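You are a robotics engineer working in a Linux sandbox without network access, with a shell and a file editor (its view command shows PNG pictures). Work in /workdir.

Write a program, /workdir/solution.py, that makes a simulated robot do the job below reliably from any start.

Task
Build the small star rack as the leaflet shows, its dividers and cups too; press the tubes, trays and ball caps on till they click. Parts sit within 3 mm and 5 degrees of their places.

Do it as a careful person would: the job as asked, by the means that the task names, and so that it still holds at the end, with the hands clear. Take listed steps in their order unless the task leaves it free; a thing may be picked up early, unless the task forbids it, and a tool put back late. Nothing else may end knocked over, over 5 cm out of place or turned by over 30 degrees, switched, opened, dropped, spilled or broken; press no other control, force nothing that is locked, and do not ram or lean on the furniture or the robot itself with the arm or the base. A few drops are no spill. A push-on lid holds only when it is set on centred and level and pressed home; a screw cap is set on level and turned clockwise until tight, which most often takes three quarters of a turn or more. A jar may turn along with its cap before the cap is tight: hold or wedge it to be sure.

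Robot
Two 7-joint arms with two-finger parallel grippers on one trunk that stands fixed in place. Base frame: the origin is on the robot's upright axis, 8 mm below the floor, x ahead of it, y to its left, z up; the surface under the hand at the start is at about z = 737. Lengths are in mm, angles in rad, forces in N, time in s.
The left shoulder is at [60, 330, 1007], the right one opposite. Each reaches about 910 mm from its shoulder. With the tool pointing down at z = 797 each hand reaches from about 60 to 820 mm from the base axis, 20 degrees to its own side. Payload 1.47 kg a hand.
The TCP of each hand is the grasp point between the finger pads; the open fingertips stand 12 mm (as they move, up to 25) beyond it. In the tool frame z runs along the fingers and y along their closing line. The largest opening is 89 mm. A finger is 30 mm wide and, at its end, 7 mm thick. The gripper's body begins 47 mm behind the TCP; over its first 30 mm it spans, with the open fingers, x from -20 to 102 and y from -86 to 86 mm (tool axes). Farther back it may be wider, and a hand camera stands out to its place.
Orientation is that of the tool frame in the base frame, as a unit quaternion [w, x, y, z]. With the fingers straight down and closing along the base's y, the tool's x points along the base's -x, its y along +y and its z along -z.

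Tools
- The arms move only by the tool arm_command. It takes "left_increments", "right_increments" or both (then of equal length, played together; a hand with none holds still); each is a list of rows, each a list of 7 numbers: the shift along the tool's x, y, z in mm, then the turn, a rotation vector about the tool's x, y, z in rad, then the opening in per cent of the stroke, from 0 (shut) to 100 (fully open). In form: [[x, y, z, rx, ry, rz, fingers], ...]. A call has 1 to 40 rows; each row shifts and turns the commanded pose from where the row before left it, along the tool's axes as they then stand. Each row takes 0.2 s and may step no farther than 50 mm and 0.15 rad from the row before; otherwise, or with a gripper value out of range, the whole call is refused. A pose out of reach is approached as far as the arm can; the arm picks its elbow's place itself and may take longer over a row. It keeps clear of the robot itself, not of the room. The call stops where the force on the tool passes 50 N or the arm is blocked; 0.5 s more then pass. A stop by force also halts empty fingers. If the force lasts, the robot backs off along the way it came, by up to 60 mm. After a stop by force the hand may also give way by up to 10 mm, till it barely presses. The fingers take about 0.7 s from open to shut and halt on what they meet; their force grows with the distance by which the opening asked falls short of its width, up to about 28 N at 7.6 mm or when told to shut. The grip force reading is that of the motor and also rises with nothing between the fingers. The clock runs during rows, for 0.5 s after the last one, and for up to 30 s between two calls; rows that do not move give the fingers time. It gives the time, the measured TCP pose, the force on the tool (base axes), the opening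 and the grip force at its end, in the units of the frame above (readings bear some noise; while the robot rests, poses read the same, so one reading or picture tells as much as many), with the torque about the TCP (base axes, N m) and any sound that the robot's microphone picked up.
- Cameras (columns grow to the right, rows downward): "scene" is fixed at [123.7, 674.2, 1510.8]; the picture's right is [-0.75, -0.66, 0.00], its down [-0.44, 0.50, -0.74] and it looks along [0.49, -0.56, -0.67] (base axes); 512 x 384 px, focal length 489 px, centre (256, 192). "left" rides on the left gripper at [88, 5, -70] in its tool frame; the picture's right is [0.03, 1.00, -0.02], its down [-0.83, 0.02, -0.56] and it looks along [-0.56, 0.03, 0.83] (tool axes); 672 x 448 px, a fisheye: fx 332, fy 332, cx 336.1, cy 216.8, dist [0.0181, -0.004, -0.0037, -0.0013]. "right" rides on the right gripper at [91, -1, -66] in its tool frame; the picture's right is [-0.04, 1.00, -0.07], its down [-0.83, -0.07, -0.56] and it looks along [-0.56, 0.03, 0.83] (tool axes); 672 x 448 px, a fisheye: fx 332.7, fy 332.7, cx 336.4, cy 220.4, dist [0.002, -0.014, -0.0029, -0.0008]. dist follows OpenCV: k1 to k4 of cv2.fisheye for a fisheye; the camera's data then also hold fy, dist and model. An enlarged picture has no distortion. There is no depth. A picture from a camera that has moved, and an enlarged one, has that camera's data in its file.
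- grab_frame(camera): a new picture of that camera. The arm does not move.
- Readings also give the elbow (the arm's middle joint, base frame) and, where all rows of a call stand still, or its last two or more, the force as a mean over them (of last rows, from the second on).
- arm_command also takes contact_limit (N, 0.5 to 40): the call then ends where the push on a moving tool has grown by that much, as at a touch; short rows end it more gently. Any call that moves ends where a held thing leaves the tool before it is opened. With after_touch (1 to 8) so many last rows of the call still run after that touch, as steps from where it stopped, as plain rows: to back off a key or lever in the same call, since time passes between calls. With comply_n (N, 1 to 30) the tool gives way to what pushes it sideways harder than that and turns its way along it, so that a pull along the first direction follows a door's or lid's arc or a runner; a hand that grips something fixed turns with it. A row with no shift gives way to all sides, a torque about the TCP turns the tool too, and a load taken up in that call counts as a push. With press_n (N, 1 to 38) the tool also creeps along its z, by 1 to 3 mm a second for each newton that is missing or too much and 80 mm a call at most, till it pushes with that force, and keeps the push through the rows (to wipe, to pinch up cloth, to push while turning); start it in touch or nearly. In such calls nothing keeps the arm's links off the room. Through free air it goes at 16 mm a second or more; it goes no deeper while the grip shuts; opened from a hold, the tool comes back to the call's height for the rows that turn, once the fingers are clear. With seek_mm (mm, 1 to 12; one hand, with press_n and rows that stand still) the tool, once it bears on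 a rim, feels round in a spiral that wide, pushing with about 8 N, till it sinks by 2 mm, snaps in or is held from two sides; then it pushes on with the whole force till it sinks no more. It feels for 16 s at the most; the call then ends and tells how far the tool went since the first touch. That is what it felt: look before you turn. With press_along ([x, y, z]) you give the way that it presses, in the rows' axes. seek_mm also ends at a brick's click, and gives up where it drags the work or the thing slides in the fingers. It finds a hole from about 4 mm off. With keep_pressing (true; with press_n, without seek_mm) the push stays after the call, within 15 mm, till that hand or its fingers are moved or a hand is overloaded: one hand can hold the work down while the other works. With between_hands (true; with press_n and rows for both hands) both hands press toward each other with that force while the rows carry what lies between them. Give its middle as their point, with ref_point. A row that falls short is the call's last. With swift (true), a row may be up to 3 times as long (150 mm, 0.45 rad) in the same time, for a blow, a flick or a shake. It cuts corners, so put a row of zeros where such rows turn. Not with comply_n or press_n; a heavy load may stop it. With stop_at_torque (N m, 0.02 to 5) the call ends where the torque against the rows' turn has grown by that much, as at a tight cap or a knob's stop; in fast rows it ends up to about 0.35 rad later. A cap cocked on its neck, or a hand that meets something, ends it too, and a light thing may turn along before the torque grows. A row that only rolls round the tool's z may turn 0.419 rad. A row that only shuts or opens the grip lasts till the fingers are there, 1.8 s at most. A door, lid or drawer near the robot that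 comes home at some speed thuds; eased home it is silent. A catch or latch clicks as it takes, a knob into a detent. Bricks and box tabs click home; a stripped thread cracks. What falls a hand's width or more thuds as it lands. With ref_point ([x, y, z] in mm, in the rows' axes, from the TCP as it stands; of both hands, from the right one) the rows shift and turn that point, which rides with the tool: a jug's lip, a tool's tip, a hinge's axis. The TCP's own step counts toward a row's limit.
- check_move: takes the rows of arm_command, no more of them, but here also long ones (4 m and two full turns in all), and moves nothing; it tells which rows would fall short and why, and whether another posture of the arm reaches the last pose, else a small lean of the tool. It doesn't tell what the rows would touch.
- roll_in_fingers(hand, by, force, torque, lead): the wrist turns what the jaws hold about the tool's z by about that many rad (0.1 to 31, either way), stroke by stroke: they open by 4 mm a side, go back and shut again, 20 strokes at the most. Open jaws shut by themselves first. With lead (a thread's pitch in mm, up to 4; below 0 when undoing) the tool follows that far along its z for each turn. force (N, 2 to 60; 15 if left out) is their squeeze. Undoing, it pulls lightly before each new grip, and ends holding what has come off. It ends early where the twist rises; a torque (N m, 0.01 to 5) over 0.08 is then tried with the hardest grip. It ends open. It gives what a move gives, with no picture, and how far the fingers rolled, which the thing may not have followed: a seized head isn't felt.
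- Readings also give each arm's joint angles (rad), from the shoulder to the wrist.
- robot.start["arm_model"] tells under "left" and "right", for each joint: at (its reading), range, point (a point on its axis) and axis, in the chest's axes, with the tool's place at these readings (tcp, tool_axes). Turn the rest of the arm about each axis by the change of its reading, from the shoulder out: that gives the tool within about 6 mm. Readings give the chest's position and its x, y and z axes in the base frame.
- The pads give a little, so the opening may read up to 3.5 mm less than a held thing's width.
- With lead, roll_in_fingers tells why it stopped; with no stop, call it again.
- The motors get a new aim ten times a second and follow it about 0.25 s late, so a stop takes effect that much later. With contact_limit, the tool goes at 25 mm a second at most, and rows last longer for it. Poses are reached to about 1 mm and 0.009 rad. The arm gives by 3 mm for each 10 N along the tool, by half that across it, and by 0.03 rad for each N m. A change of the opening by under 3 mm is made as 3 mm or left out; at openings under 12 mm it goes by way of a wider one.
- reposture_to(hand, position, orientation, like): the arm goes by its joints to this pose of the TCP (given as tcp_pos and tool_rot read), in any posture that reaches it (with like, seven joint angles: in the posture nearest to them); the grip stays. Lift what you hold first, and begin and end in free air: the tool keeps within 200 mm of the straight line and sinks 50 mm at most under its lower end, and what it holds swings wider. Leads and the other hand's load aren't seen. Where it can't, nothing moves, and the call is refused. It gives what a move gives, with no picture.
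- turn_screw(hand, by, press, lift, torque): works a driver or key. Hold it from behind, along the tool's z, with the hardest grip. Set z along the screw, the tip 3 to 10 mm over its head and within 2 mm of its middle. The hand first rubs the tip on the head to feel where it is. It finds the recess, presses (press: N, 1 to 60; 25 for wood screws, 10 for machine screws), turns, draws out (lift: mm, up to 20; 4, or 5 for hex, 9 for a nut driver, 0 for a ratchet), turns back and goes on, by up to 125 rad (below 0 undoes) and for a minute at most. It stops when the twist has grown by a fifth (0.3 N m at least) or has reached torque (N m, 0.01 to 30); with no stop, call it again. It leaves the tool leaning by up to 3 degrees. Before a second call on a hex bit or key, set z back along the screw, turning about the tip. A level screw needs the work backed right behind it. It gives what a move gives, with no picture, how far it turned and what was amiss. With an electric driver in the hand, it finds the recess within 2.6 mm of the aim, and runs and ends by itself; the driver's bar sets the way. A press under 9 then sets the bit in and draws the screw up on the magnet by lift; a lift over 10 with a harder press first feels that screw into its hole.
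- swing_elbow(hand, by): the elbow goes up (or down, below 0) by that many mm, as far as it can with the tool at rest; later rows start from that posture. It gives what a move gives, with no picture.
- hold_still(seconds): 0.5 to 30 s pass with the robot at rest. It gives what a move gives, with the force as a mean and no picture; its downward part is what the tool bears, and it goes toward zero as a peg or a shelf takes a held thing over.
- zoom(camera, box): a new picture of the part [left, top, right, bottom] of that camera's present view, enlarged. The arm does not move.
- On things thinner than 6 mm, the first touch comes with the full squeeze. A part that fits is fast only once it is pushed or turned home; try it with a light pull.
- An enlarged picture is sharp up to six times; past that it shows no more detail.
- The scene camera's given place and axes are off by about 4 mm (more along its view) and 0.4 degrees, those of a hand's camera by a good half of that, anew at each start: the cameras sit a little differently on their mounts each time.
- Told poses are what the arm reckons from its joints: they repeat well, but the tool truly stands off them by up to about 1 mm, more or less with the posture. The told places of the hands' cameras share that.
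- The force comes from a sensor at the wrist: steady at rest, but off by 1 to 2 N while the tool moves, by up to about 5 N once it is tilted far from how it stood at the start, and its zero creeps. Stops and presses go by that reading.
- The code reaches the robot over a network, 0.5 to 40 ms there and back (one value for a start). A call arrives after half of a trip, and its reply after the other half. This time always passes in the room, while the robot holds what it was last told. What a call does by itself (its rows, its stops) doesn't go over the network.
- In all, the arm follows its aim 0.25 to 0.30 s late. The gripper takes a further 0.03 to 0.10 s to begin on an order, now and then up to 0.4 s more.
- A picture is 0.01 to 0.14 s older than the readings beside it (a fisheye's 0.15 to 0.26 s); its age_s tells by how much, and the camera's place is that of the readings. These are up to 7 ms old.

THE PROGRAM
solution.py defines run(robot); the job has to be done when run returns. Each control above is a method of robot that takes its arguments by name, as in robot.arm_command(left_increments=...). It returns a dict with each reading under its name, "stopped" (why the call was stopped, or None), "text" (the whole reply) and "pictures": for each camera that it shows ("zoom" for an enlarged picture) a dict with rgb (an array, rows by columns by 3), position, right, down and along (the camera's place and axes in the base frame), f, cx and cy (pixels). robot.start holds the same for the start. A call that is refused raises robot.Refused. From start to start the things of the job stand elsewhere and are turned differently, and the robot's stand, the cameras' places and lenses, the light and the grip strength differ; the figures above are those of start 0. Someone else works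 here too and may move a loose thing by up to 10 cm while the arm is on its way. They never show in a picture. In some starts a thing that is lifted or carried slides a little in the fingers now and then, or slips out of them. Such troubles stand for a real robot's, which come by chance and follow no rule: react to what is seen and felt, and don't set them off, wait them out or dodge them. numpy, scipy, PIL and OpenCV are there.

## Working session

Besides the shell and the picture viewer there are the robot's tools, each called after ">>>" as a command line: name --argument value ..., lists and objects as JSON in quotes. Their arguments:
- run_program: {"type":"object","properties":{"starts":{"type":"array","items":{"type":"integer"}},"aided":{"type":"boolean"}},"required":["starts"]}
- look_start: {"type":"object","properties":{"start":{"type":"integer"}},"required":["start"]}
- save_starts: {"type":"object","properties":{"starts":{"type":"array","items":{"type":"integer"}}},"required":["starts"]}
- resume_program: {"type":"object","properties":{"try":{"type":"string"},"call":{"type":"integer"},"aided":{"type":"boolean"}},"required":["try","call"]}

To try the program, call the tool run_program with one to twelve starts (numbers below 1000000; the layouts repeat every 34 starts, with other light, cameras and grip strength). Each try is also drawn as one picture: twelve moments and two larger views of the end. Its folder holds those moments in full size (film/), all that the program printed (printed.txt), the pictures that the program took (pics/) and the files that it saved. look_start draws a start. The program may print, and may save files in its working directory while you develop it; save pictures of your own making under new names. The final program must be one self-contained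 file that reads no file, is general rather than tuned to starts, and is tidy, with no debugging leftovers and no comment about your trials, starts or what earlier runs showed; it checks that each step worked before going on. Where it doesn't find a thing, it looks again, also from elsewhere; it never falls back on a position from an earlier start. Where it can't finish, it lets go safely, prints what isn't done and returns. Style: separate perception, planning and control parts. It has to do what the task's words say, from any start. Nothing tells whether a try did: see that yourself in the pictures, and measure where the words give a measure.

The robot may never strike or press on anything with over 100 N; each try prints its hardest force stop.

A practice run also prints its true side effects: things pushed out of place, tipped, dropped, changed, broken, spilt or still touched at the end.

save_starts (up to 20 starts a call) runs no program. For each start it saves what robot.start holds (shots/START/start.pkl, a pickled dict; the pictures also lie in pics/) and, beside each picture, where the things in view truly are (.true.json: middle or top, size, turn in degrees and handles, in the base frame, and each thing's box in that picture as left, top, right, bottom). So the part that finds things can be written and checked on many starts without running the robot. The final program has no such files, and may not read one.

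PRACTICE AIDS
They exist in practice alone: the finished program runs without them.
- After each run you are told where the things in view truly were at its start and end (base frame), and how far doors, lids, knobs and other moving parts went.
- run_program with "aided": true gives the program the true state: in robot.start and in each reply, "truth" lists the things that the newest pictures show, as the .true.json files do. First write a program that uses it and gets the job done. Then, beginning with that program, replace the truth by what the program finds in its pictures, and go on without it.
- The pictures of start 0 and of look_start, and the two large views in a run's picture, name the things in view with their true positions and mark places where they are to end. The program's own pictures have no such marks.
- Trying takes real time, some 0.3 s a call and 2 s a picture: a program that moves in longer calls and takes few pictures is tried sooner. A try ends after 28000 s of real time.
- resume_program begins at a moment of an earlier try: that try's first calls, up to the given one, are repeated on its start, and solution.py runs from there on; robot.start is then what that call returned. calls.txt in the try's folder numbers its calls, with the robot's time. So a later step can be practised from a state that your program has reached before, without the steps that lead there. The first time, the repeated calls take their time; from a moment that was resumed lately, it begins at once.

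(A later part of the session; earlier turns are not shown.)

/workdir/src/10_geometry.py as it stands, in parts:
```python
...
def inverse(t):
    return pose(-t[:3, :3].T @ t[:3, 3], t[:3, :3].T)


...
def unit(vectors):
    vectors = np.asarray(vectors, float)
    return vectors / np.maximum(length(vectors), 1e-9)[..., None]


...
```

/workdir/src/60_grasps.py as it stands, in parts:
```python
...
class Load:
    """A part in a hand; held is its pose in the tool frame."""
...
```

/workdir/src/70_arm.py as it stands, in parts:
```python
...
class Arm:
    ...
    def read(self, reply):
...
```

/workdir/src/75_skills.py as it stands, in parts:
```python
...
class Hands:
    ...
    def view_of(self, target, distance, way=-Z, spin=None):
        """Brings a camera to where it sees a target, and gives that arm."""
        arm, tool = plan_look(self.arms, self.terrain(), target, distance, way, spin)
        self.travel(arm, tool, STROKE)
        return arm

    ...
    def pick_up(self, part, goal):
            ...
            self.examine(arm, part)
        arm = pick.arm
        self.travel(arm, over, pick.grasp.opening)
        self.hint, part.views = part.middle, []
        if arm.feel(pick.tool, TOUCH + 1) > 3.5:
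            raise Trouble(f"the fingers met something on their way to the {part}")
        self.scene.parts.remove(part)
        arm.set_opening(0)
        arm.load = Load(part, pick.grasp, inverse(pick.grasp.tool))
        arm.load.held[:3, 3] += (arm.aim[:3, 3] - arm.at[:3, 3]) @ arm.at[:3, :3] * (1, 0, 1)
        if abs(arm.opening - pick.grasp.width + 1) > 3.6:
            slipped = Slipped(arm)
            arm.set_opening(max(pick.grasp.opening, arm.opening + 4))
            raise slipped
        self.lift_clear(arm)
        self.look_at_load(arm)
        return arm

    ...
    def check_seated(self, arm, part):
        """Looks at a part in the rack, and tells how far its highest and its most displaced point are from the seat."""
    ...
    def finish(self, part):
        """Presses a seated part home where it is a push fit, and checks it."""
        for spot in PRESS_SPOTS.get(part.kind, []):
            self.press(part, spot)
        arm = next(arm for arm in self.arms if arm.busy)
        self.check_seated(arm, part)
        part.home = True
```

View /workdir/tmp/a.png

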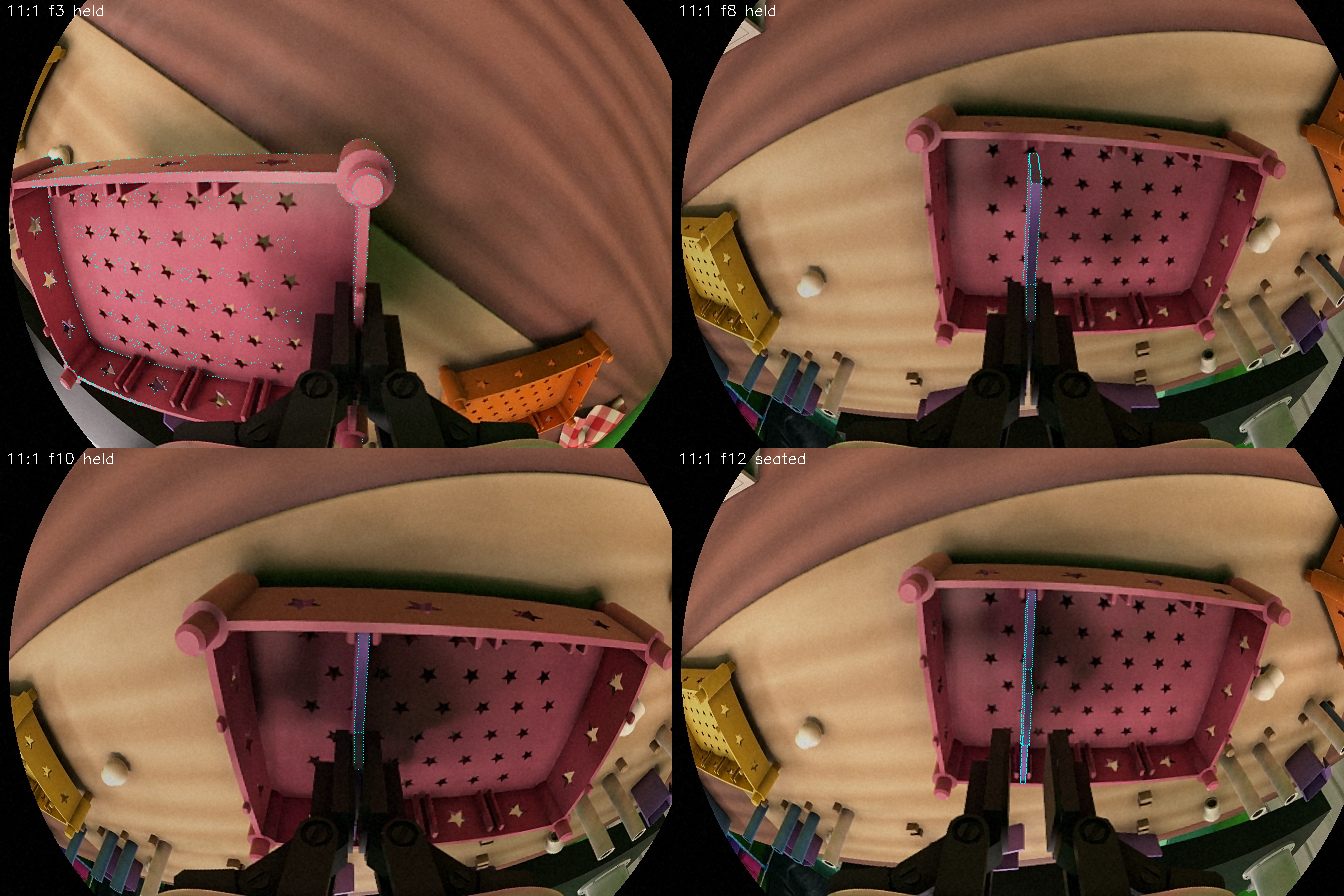

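```bash
cd /workdir; python - <<'E'
p='/workdir/src/75_skills.py'; s=open(p).read()
s=s.replace('''        arm.load = Load(part, pick.grasp, inverse(pick.grasp.tool))
''','''        arm.load = Load(part, pick.grasp, inverse(pick.tool) @ part.at)
''')
s=s.replace('''        arm = next(arm for arm in self.arms if arm.busy)
        self.check_seated(arm, part)
''','''        arm = next(arm for arm in self.arms if arm.busy)
        if part.kind == "divider":
            across = part.at[:3, 0] * np.sign(part.at[:3, 0] @ (part.middle - arm.chain.shoulder))
            arm = self.view_of(part.middle, 190, unit(0.8 * across - Z))
        self.check_seated(arm, part)
''')
open(p,'w').write(s)
E
./mk
```

```text
(no output)
```

>>> run_program --starts '[0,1,2,4]'

```text
start 0: the program ran to its end; ended at 397 s after 261 calls; force stops 0; side effects: none; picture: runs/012_start0/film.png
truly, at the start (base frame, mm): pink star tray middle [632.0, -16.0, 775.0], turned 99.0 degrees; purple divider middle [446.0, 55.0, 767.0], turned -179.0 degrees; purple divider middle [411.0, 37.0, 767.0], turned -155.0 degrees; purple divider middle [489.0, -103.0, 767.0], turned -177.0 degrees; purple divider middle [431.0, -96.0, 767.0], turned 166.0 degrees; purple hanging cup middle [410.0, 310.0, 768.0], turned 56.0 degrees; purple hanging cup middle [405.0, -267.0, 768.0], turned -1.0 degrees; yellow star tray middle [703.0, -328.0, 772.0], turned 130.0 degrees; orange star tray middle [611.0, 231.0, 775.0], turned 0.0 degrees; white tube middle [554.0, -310.0, 780.0], turned -96.0 degrees; white tube middle [484.0, 195.0, 780.0], turned -15.0 degrees; white tube middle [467.0, 297.0, 780.0], turned -154.0 degrees; white tube middle [517.0, -236.0, 780.0], turned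 -20.0 degrees; blue tube middle [453.0, 251.0, 780.0], turned 70.0 degrees; blue tube middle [523.0, -289.0, 780.0], turned 96.0 degrees; blue tube middle [489.0, 165.0, 780.0], turned -101.0 degrees
truly, at the end (base frame, mm): pink star tray middle [579.0, 2.0, 775.0], turned 96.0 degrees; purple divider middle [583.0, -37.0, 783.0], turned -84.0 degrees; purple divider middle [411.0, 37.0, 767.0], turned -155.0 degrees; purple divider middle [575.0, 42.0, 783.0], turned 96.0 degrees; purple divider middle [431.0, -95.0, 767.0], turned 166.0 degrees; purple hanging cup middle [410.0, 310.0, 768.0], turned 56.0 degrees; purple hanging cup middle [405.0, -267.0, 768.0], turned -1.0 degrees; yellow star tray middle [578.0, 3.0, 883.0], turned -84.0 degrees; orange star tray middle [611.0, 231.0, 775.0], turned 0.0 degrees; white tube middle [647.0, -79.0, 829.0], turned -67.0 degrees; white tube middle [510.0, 84.0, 829.0], turned -16.0 degrees; white tube middle [629.0, 96.0, 829.0], turned 176.0 degrees; white tube middle [528.0, -91.0, 830.0], turned 3.0 degrees; blue tube middle [453.0, 251.0, 780.0], turned 70.0 degrees; blue tube middle [523.0, -289.0, 780.0], turned 96.0 degrees; blue tube middle [489.0, 165.0, 780.0], turned -101.0 degrees
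Step 4: the rack is not where it was.
Step 4: the rack is not where it was.
Step 4: the rack is not where it was.
Step 4: the rack is not where it was.
Step 4: the rack is not where it was.
Step 4: the rack is not where it was.
Stopped: the rack is not where it was.
Steps not done: 4 (yellow tray), 5 (purple divider), 6 (blue tube), 7 (orange tray), 8 (purple divider), 9 (white cap), 10 (purple cup)
wall 656 sim 396 cpu 44 calls 261

start 1: the program ran to its end; ended at 432 s after 295 calls; force stops 0; side effects: none; picture: runs/012_start1/film.png
truly, at the start (base frame, mm): pink star tray middle [578.0, 114.0, 760.0], turned 132.0 degrees; purple divider middle [345.0, 175.0, 751.0], turned -159.0 degrees; purple divider middle [314.0, 188.0, 751.0], turned -173.0 degrees; purple divider middle [383.0, 46.0, 751.0], turned -12.0 degrees; purple divider middle [327.0, 31.0, 751.0], turned 157.0 degrees; purple hanging cup middle [312.0, 434.0, 753.0], turned -66.0 degrees; purple hanging cup middle [378.0, -210.0, 753.0], turned 135.0 degrees; yellow star tray middle [516.0, 456.0, 760.0], turned 84.0 degrees; orange star tray middle [621.0, -220.0, 756.0], turned 139.0 degrees; white tube middle [420.0, -75.0, 765.0], turned 23.0 degrees; white tube middle [375.0, 312.0, 765.0], turned 146.0 degrees; white tube middle [463.0, -173.0, 765.0], turned 89.0 degrees; white tube middle [421.0, -115.0, 765.0], turned -70.0 degrees; blue tube middle [368.0, 403.0, 765.0], turned 36.0 degrees; blue tube middle [358.0, 482.0, 765.0], turned 158.0 degrees; blue tube middle [357.0, 376.0, 765.0], turned -19.0 degrees
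truly, at the end (base frame, mm): pink star tray middle [537.0, 63.0, 760.0], turned 83.0 degrees; purple divider middle [345.0, 175.0, 751.0], turned -159.0 degrees; purple divider middle [314.0, 188.0, 751.0], turned -173.0 degrees; purple divider middle [542.0, 103.0, 767.0], turned -97.0 degrees; purple divider middle [533.0, 24.0, 767.0], turned 83.0 degrees; purple hanging cup middle [312.0, 434.0, 753.0], turned -66.0 degrees; purple hanging cup middle [378.0, -210.0, 753.0], turned 135.0 degrees; yellow star tray middle [537.0, 63.0, 867.0], turned 83.0 degrees; orange star tray middle [621.0, -220.0, 756.0], turned 139.0 degrees; white tube middle [586.0, -32.0, 813.0], turned -36.0 degrees; white tube middle [467.0, -17.0, 814.0], turned 112.0 degrees; white tube middle [608.0, 143.0, 813.0], turned -22.0 degrees; blue tube middle [368.0, 403.0, 765.0], turned 36.0 degrees; blue tube middle [359.0, 482.0, 765.0], turned 158.0 degrees; blue tube middle [358.0, 376.0, 765.0], turned -19.0 degrees; blue tube middle [455.0, -203.0, 765.0], turned -27.0 degrees
Step 1: the pink tray is not in the right hand.
Step 4: the rack is not where it was.
Step 4: the rack is not where it was.
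Step 4: the rack is not where it was.
Step 4: the rack is not where it was.
Step 4: the rack is not where it was.
Step 4: the rack is not where it was.
Stopped: the rack is not where it was.
Steps not done: 4 (yellow tray), 5 (purple divider), 6 (blue tube), 7 (orange tray), 8 (purple divider), 9 (white cap), 10 (purple cup)
wall 706 sim 432 cpu 52 calls 295

start 2: the program ran to its end; ended at 178 s after 72 calls; force stops 0; side effects: none; picture: runs/012_start2/film.png
truly, at the start (base frame, mm): pink star tray middle [625.0, -55.0, 769.0], turned -35.0 degrees; purple divider middle [449.0, 67.0, 761.0], turned 178.0 degrees; purple divider middle [402.0, 90.0, 761.0], turned -34.0 degrees; purple divider middle [443.0, -83.0, 761.0], turned 178.0 degrees; purple divider middle [393.0, -81.0, 761.0], turned -20.0 degrees; purple hanging cup middle [417.0, 312.0, 762.0], turned -54.0 degrees; purple hanging cup middle [394.0, -324.0, 762.0], turned -93.0 degrees; yellow star tray middle [611.0, 317.0, 766.0], turned 78.0 degrees; orange star tray middle [636.0, -310.0, 769.0], turned 48.0 degrees; white tube middle [457.0, -289.0, 774.0], turned 169.0 degrees; white tube middle [453.0, -367.0, 774.0], turned 72.0 degrees; white tube middle [507.0, 294.0, 774.0], turned 162.0 degrees; white tube middle [492.0, -251.0, 774.0], turned 161.0 degrees; blue tube middle [476.0, -179.0, 774.0], turned 63.0 degrees; blue tube middle [497.0, 357.0, 774.0], turned -47.0 degrees; blue tube middle [468.0, 175.0, 774.0], turned 75.0 degrees
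truly, at the end (base frame, mm): pink star tray middle [556.0, -13.0, 769.0], turned -92.0 degrees; purple divider middle [554.0, -53.0, 777.0], turned -92.0 degrees; purple divider middle [402.0, 90.0, 761.0], turned -34.0 degrees; purple divider middle [557.0, 27.0, 777.0], turned -92.0 degrees; purple divider middle [393.0, -81.0, 761.0], turned -20.0 degrees; purple hanging cup middle [417.0, 312.0, 762.0], turned -54.0 degrees; purple hanging cup middle [394.0, -324.0, 762.0], turned -93.0 degrees; yellow star tray middle [611.0, 317.0, 766.0], turned 78.0 degrees; orange star tray middle [636.0, -310.0, 769.0], turned 48.0 degrees; white tube middle [457.0, -289.0, 774.0], turned 169.0 degrees; white tube middle [453.0, -367.0, 774.0], turned 72.0 degrees; white tube middle [507.0, 294.0, 774.0], turned 162.0 degrees; white tube middle [492.0, -251.0, 774.0], turned 161.0 degrees; blue tube middle [476.0, -179.0, 774.0], turned 63.0 degrees; blue tube middle [497.0, 357.0, 774.0], turned -47.0 degrees; blue tube middle [468.0, 175.0, 774.0], turned 75.0 degrees
Step 3: no hand can get at the white cap.
Step 3: no hand can get at the white cap.
Step 3: no hand can get at the white cap.
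Step 3: no hand can get at the white cap.
Step 3: no hand can get at the white cap.
Step 3: no hand can get at the white cap.
Stopped: no hand can get at the white cap.
Steps not done: 3 (white tube), 4 (yellow tray), 5 (purple divider), 6 (blue tube), 7 (orange tray), 8 (purple divider), 9 (white cap), 10 (purple cup)
wall 271 sim 178 cpu 57 calls 72

start 4: the program ran to its end; ended at 515 s after 348 calls; force stops 0; side effects: none; picture: runs/012_start4/film.png
truly, at the start (base frame, mm): pink star tray middle [537.0, -95.0, 768.0], turned -173.0 degrees; purple divider middle [343.0, -20.0, 764.0], turned 159.0 degrees; purple divider middle [308.0, -15.0, 764.0], turned 177.0 degrees; purple divider middle [309.0, -177.0, 764.0], turned 177.0 degrees; purple divider middle [280.0, -166.0, 764.0], turned 175.0 degrees; purple hanging cup middle [330.0, 268.0, 765.0], turned -86.0 degrees; purple hanging cup middle [281.0, -447.0, 765.0], turned -93.0 degrees; yellow star tray middle [495.0, -400.0, 772.0], turned -39.0 degrees; orange star tray middle [530.0, 142.0, 772.0], turned -98.0 degrees; white tube middle [365.0, -333.0, 777.0], turned 25.0 degrees; white tube middle [339.0, -382.0, 777.0], turned 67.0 degrees; white tube middle [383.0, 219.0, 777.0], turned -92.0 degrees; white tube middle [405.0, 246.0, 777.0], turned 122.0 degrees; blue tube middle [353.0, -282.0, 777.0], turned -160.0 degrees; blue tube middle [375.0, 90.0, 777.0], turned -2.0 degrees; blue tube middle [380.0, 155.0, 777.0], turned -66.0 degrees
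truly, at the end (base frame, mm): pink star tray middle [483.0, -67.0, 772.0], turned -95.0 degrees; purple divider middle [487.0, -27.0, 780.0], turned 85.0 degrees; purple divider middle [479.0, -107.0, 780.0], turned -95.0 degrees; purple divider middle [309.0, -176.0, 764.0], turned 177.0 degrees; purple divider middle [281.0, -165.0, 764.0], turned 175.0 degrees; purple hanging cup middle [330.0, 268.0, 765.0], turned -86.0 degrees; purple hanging cup middle [281.0, -447.0, 765.0], turned -93.0 degrees; yellow star tray middle [483.0, -67.0, 879.0], turned 85.0 degrees; orange star tray middle [530.0, 142.0, 772.0], turned -98.0 degrees; white tube middle [415.0, -149.0, 825.0], turned 24.0 degrees; white tube middle [535.0, -161.0, 825.0], turned 66.0 degrees; white tube middle [551.0, 15.0, 825.0], turned -96.0 degrees; white tube middle [432.0, 26.0, 825.0], turned 93.0 degrees; blue tube middle [354.0, -282.0, 777.0], turned -160.0 degrees; blue tube middle [376.0, 90.0, 777.0], turned -2.0 degrees; blue tube middle [381.0, 156.0, 777.0], turned -66.0 degrees
Step 4: the rack is not where it was.
Step 4: the rack is not where it was.
Step 4: the rack is not where it was.
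Step 4: the rack is not where it was.
Step 4: the rack is not where it was.
Step 4: the rack is not where it was.
Stopped: the rack is not where it was.
Steps not done: 4 (yellow tray), 5 (purple divider), 6 (blue tube), 7 (orange tray), 8 (purple divider), 9 (white cap), 10 (purple cup)
wall 848 sim 515 cpu 51 calls 348
```

```bash
cd /workdir; cat > lg <<'E'
#!/bin/bash
# lg RUN START FROM TO [all]: log lines between two times
f=$(printf "/workdir/runs/%03d_start%s/log.txt" $1 $2)
awk -v a=${3:-0} -v b=${4:-99999} '($1+0>=a && $1+0<=b) || $2 !~ /^#/' $f | { if [ -z "$5" ]; then grep -v "   go \|SEARCH\|   opening"; else cat; fi; } | sed -E 's/ +/ /g; s/\[ /[/g; s/ \]/]/g; s/-0\. /0 /g; s/([0-9])\. /\1 /g' | cut -c1-${W:-170}
E
chmod +x lg; grep -n "STEP" runs/012_start0/log.txt | head -9; ./lg 12 0 255 385
```

```text
13:  35.8 #19 == STEP 1 pink tray cpu 23
34:  79.4 #34 == STEP 2 purple divider cpu 24
58: 110.0 #51 == STEP 2 purple divider cpu 26
82: 138.4 #68 == STEP 3 white tube cpu 27
125: 178.4 #109 == STEP 3 white tube cpu 32
159: 216.2 #139 == STEP 3 white tube cpu 35
192: 251.2 #167 == STEP 3 white tube cpu 37
225: 288.7 #196 == STEP 4 yellow tray cpu 39
259: 330.8 #219 == STEP 4 yellow tray cpu 41
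 260.9 #172 refit white tube f53 True s0.90 [483.8 195.2 745.5] tilt 0 moved [-0.1 -0.9 0.2] r[0 0.1 0.]
 260.9 #172 pick? white tube [484 195 802.] left grasp 1 cost 0.5
 264.6 #174 feel l 5.0 left 0.0 off [0.6 1.4 0.1] r[0.1 -0.1 0.3] F [-0.4 0.1 0.2]
 268.6 #178 held tube f54 s0.90 n348 moved [0 0 -0.4] r[-0.7 -0.2 0.1]
 268.6 #178 SEAT
 271.4 #181 held tube f55 s0.84 n348 moved [0 0 0.1] r[0 0.1 0.]
 271.4 #181 rack f56 True s0.85 moved [0.3 0.3 -0.8] r[0 -0.1 0.2] tilt 0.13
 275.2 #183 feel l 4.0 left 2.5 off [0.7 0.2 2.5] r[-0.1 0.2 0.] F [-0.1 0.5 0.4]
 275.2 #185 held tube f57 s0.89 n348 moved [0 0 -0.] r[0 -0.1 -0.]
 277.9 #187 FINISH
 277.9 #187 PRESS
 281.2 #190 rack f58 True s0.88 moved [-0.1 0.2 -0.1] r[0 0 -0.] tilt 0.13
 281.2 #190 seated white tube f59 s0.94 n364 off [-0.1 0.1 2.1] r[-0.1 0 -0.]
 283.8 #192 feel l 38.0 left 0.0 off [0.2 0 -0.3] r[-0.3 0.2 -0.2] F [0.2 0.4 -0.1]
 286.8 #193 HEARD snap
 286.8 #193 feel l 38.0 left 0.0 off [3.9 -1 19.9] r[-0.5 -0.4 0.] F [-8.7 5.4 34.7]
 288.7 #196 rack f60 True s0.88 moved [0 -0.3 -0.] r[0 0 0.] tilt 0.16
 288.7 #196 seated white tube f61 s0.87 n324 off [0.1 0.3 0.8] r[-0.1 0 0.]
 288.7 #196 == STEP 4 yellow tray cpu 39
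 288.7 #196 pick? yellow tray [703 -327 781.] right grasp 10 cost 0.6
 298.1 #199 refit yellow tray f62 True s0.88 [702.6 -327.2 741.9] tilt 3 moved [-0.4 -1.3 -2.9] r[-0.2 1.2 -0.1]
 298.1 #199 pick? yellow tray [704 -328 778.] right grasp 10 cost 0.3
 302.7 #201 feel r 5.0 left 0.0 off [-1.2 0.3 -1.3] r[-0.3 0.1 -0.2] F [0 0.2 0.]
 306.5 #204 held tray f63 s0.91 n490 moved [-0.2 0 0.1] r[-0.2 -0.2 0.]
 306.5 #204 SEAT
 312.3 #206 held tray f64 s0.93 n500 moved [0 0 0.] r[0 0 -0.]
 312.3 #206 rack f65 True s0.87 moved [0 -0.4 -0.1] r[-0.1 -0.1 -0.2] tilt 0.09
 316.0 #208 feel r 4.0 left 2.9 off [0.5 -0.1 2.9] r[0.1 0 0.1] F [0.2 0.1 0.2]
 316.0 #209 held tray f66 s0.93 n498 moved [0 0 -0.] r[0 0 -0.]
 318.7 #211 FINISH
 318.7 #211 PRESS
 321.0 #213 rack f67 True s0.85 moved [0.6 0.1 1.5] r[-0.1 0 0.1] tilt 0.10
 321.0 #213 seated yellow tray f68 s0.93 n495 off [0 0 1.4] r[-0.2 0.2 -0.]
 323.5 #215 feel r 38.0 left 0.0 off [-0.1 0.2 0.] r[-0.2 -0.1 0.3] F [-0.3 -0.1 0.1]
 326.4 #216 feel r 38.0 left 0.0 off [4 0 18.8] r[0.1 -1.5 0.3] F [-0.9 -2.4 22.6]
 328.4 #217 PRESS
 330.8 #219 rack f69 False s0.00 moved [0 0 0.] r[0 0 0.] tilt 0.10
 330.8 #219 RECOVER the rack is not where it was
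 330.8 #219 == STEP 4 yellow tray cpu 41
 330.8 #219 FINISH
 330.8 #219 PRESS
 333.2 #221 rack f70 True s0.85 moved [-0.6 0.1 -0.6] r[-0.1 0 0.1] tilt 0.20
 333.2 #221 seated yellow tray f71 s0.92 n500 off [0 -0.1 1.5] r[-0.2 0.3 -0.3]
 335.7 #223 feel r 38.0 left 0.0 off [-0.2 0.1 0.2] r[-0.1 0 0.4] F [-0.1 -0.1 -0.2]
 338.6 #224 feel r 38.0 left 0.0 off [4 0.2 19.4] r[0.3 -1.1 0.3] F [-0.9 -2.4 22.]
 340.6 #225 PRESS
 343.0 #227 rack f72 False s0.00 moved [0 0 0.] r[0 0 0.] tilt 0.20
 343.0 #227 RECOVER the rack is not where it was
 343.0 #227 == STEP 4 yellow tray cpu 42
 343.0 #227 FINISH
 343.0 #227 PRESS
 345.4 #229 rack f73 True s0.84 moved [-0.2 0.1 -0.3] r[0.1 0 -0.1] tilt 0.07
 345.4 #229 seated yellow tray f74 s0.91 n500 off [0.1 -0.1 1.3] r[-0.2 0.1 -0.3]
 347.9 #231 feel r 38.0 left 0.0 off [0.7 0 0.3] r[0 0.1 -0.1] F [-0.2 0.1 -0.2]
 350.9 #232 feel r 38.0 left 0.0 off [4.3 0.2 19.8] r[0.2 -1.1 -0.1] F [-0.8 -1.5 21.9]
 352.8 #233 PRESS
 355.2 #235 rack f75 False s0.00 moved [0 0 0.] r[0 0 0.] tilt 0.07
 355.2 #235 RECOVER the rack is not where it was
 355.2 #235 == STEP 4 yellow tray cpu 43
 355.2 #235 FINISH
 355.2 #235 PRESS
 357.6 #237 rack f76 True s0.85 moved [-0.5 0.1 -0.2] r[0 0.1 -0.1] tilt 0.07
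 357.6 #237 seated yellow tray f77 s0.90 n500 off [0.1 -0.2 1.4] r[-0.2 0.1 -0.3]
 360.1 #239 feel r 38.0 left 0.0 off [0.5 -0.2 0.5] r[0.2 -0.3 -0.1] F [-0.2 0 -0.1]
 363.1 #240 feel r 38.0 left 0.0 off [4.3 -0.2 20.] r[0.5 -1.5 -0.1] F [-0.6 -2.6 22.5]
 365.1 #241 PRESS
 367.4 #243 rack f78 False s0.00 moved [0 0 0.] r[0 0 0.] tilt 0.07
 367.4 #243 RECOVER the rack is not where it was
 367.4 #243 == STEP 4 yellow tray cpu 43
 367.4 #243 FINISH
 367.4 #243 PRESS
 369.9 #245 rack f79 True s0.84 moved [-0.1 0 0.1] r[0 0 -0.1] tilt 0.06
 369.9 #245 seated yellow tray f80 s0.90 n500 off [0 -0.2 1.4] r[-0.1 0.1 -0.3]
 372.3 #247 feel r 38.0 left 0.0 off [-0.3 0 -0.1] r[-0.2 0.2 -0.1] F [-0.1 -0.1 0.]
 375.3 #248 feel r 38.0 left 0.0 off [4.2 0 19.9] r[0.2 -1.1 -0.1] F [-1 -1.8 23.3]
 377.3 #249 PRESS
 379.6 #251 rack f81 False s0.00 moved [0 0 0.] r[0 0 0.] tilt 0.06
 379.6 #251 RECOVER the rack is not where it was
 379.6 #251 == STEP 4 yellow tray cpu 44
 379.6 #251 FINISH
 379.6 #251 PRESS
 382.1 #253 rack f82 True s0.81 moved [-0.3 0.3 -0.3] r[0.1 -0.1 -0.] tilt 0.02
 382.1 #253 seated yellow tray f83 s0.90 n500 off [-0.1 -0.1 1.6] r[-0.2 0 -0.3]
 384.5 #255 feel r 38.0 left 0.0 off [0.4 -0.4 -0.3] r[0 0.1 -0.2] F [-0.1 -0.2 0.]
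```

```bash
cd /workdir; ./lg 12 1 50 100 all; grep -h "HEARD\|feel . 38" runs/012_start{1,4}/log.txt | grep -v "left 0.0" | cut -c1-120; grep -h "seated purple" runs/012_start*/log.txt | cut -c1-120
```

```text
 58.3 #19 go r 15 [636.8 48.1 837.9] tilt 10 spin -137 err [0.4 -0.2 -0.7] r[0 0 -0.2] q3 -0.2
 58.3 #20 refit pink tray f2 True s0.92 [577.1 113.7 729.5] tilt 0 moved [-1.9 -0.8 1.4] r[0.3 0.4 0.1]
 58.3 #20 pick? pink tray [577 114 766.] right grasp 11 cost 0.3
 59.6 #21 go r 1 [635.4 47.9 839.1] tilt 9 spin -137 err [0.4 0.5 0.6] r[0 0.3 0.3] q3 -0.2
 62.9 #22 feel r 5.0 left 0.0 off [0.3 0.5 0.5] r[0.1 0 -0.1] F [-0.4 -0.3 0.2]
 64.0 #23 opening 0 -> 2.7 F [-0.4 -0.4 0.2]
 66.8 #24 go r 10 [635.2 47.5 860.9] tilt 10 spin -137 err [0.2 0.1 1.1] r[0 -0.2 -0.1] q3 -0.2
 66.8 #25 held tray f3 s0.91 n500 moved [0.5 0 0.1] r[-0.3 0 -0.]
 66.8 #25 SET_DOWN
 70.1 #26 go r 11 [520 -26.6 861.9] tilt 10 spin 171 err [-0.5 -0.4 -0.8] r[-0.1 -0.2 -0.3] q3 -0.5
 70.1 #27 held tray f4 s0.93 n500 moved [-0.1 0 0.1] r[0 0 0.]
 71.1 #28 go r 1 [520.3 -26.3 856.8] tilt 9 spin 172 err [-0.3 0 -0.] r[0.2 0.2 0.2] q3 -0.4
 74.3 #29 STOP stopped in row 12 (right hand): the held thing left the tool; the commanded pose is now the measured one
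 74.3 #29 RECOVER the pink tray is not in the right hand
 75.9 #30 go r 4 [521.9 -24.7 836.8] tilt 9 spin 172 err [-0.2 0.6 -0.1] r[0 0 0.] q3 -0.4
 75.9 #30 == STEP 1 pink tray cpu 24
 75.9 #30 SEARCH
 78.2 #31 go r 7 [496.2 61.6 980.3] tilt 12 spin 179 err [-0.2 -0.3 0.7] r[0.2 0 -0.3] q3 -0.4
 78.2 #32 find f5 pink tray [533 61 767.] t0 missing {}
 78.2 #32 SEARCH
 78.2 #32 site [533.3 61.2 730.4] r[-0.1 0 -97.5] from [533.3 61.2 730.4] r[-0.1 0 -97.5] board [457.7 131.6 729.9] r[0 0 7.2]
 78.2 #32 == STEP 2 purple divider cpu 25
 78.2 #32 SEARCH
 78.2 #32 pick? purple divider [383 47 749.] right grasp 3 cost 0.6
 82.7 #33 go r 13 [383.6 46.2 836.3] tilt 0 spin -101 err [0.4 -0.4 -0.6] r[-0.1 -0.1 0.1] q3 -0.2
 82.7 #35 refit purple divider f6 True s0.88 [382.5 45.1 729.9] tilt 0 moved [-0.6 -1.6 0.2] r[-0.1 -0.1 -0.1]
 82.7 #35 pick? purple divider [382 45 749.] right grasp 3 cost 0.6
 83.9 #36 go r 1 [382.4 45.2 836.6] tilt 0 spin -101 err [-0.1 0.1 -0.2] r[0 0 0.2] q3 -0.2
 87.2 #37 feel r 5.0 left 0.0 off [0.1 -0.5 -0.] r[0 0 0.2] F [-0.2 -0.1 -0.1]
 88.4 #38 opening 0 -> 2.7 F [-0.1 0 -0.1]
 90.9 #39 go r 9 [382.4 44.5 856.4] tilt 0 spin -101 err [-0.1 -0.6 0.] r[0 0 0.2] q3 -0.1
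 90.9 #40 held divider f7 s0.85 n229 moved [0.6 0 0.2] r[0.3 -0.2 0.1]
 90.9 #40 SEAT
 95.8 #41 go r 20 [537.7 101 840.7] tilt 0 spin 172 err [0.3 -0.1 0.7] r[0 -0.1 -0.1] q3 -0.4
 95.8 #42 held divider f8 s0.78 n233 moved [0.2 0.4 -0.] r[-2 0.4 -0.7]
 95.8 #42 rack f9 True s0.71 moved [-0.9 1.2 -1.1] r[0 0.1 0.] tilt 0.12
 97.3 #43 go r 3 [536.9 102.3 829.4] tilt 1 spin 171 err [0.4 0 0.5] r[0.1 -0.1 0.] q3 -0.4
 248.7 #155    HEARD snap
 293.4 #199    HEARD snap
 183.3 #101    HEARD snap
 268.1 #184    HEARD snap
 310.1 #220    HEARD snap
 355.1 #250    HEARD snap
 110.0 #51    seated purple divider f12 s0.92 n282 off [-0.   0.3  0. ] r[-0.3  0.3  0.2]
 138.4 #68    seated purple divider f19 s0.88 n280 off [ 0.3 -0.1 -0. ] r[-0.2 -0.1 -0.2]
 107.9 #49    seated purple divider f12 s0.94 n278 off [ 0.6  0.1 -0.4] r[-0.4  0.3 -0.3]
 145.0 #73    seated purple divider f24 s0.91 n282 off [ 0.6 -0.5 -0.2] r[ 0.1  0.  -0. ]
 116.2 #54    seated purple divider f12 s0.78 n278 off [-0.5  0.5  0.1] r[ 0.1  1.4 -0. ]
 144.8 #71    seated purple divider f19 s0.81 n278 off [-0.2  0.4 -0.4] r[ 0.  -0.1 -0.1]
 114.5 #51    seated purple divider f12 s0.89 n383 off [-0.3 -0.1  1.1] r[ 0.1 -0.3  0.1]
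 142.2 #68    seated purple divider f19 s0.90 n278 off [-0.2 -0.   0.5] r[ 0.3  0.2 -0.1]
```

```bash
cd /workdir && wc -l src/* && cat mk && ls dev
```

```text
   240 src/10_geometry.py
   187 src/20_models.py
   231 src/30_fitting.py
   223 src/35_finding.py
   166 src/40_tracking.py
    93 src/50_kinematics.py
   163 src/55_terrain.py
   278 src/60_grasps.py
   115 src/70_arm.py
   241 src/75_skills.py
   144 src/80_job.py
  2081 total
#!/bin/bash
cd /workdir
if [ "$1" = final ]; then cat src/*.py | sed -e :a -e '/^\n*$/{$d;N;ba' -e '}' > solution.py; else cat src/*.py dev/tap.py $1 > solution.py; fi
python -m py_compile solution.py
dims2.py
dims3.py
dims4.py
dims5.py
dims6.py
dims7.py
dims_tray.py
dv.py
fv.py
plan_plot.py
rect.py
t_board.py
t_caps.py
t_col.py
t_cue.py
t_find.py
t_kin.py
t_ortho.py
t_ortho2.py
t_plan.py
t_plan2.py
t_show.py
t_white.py
tap.py
x1.py
x2.py
x3.py
xlib.py
xlib2.py
```

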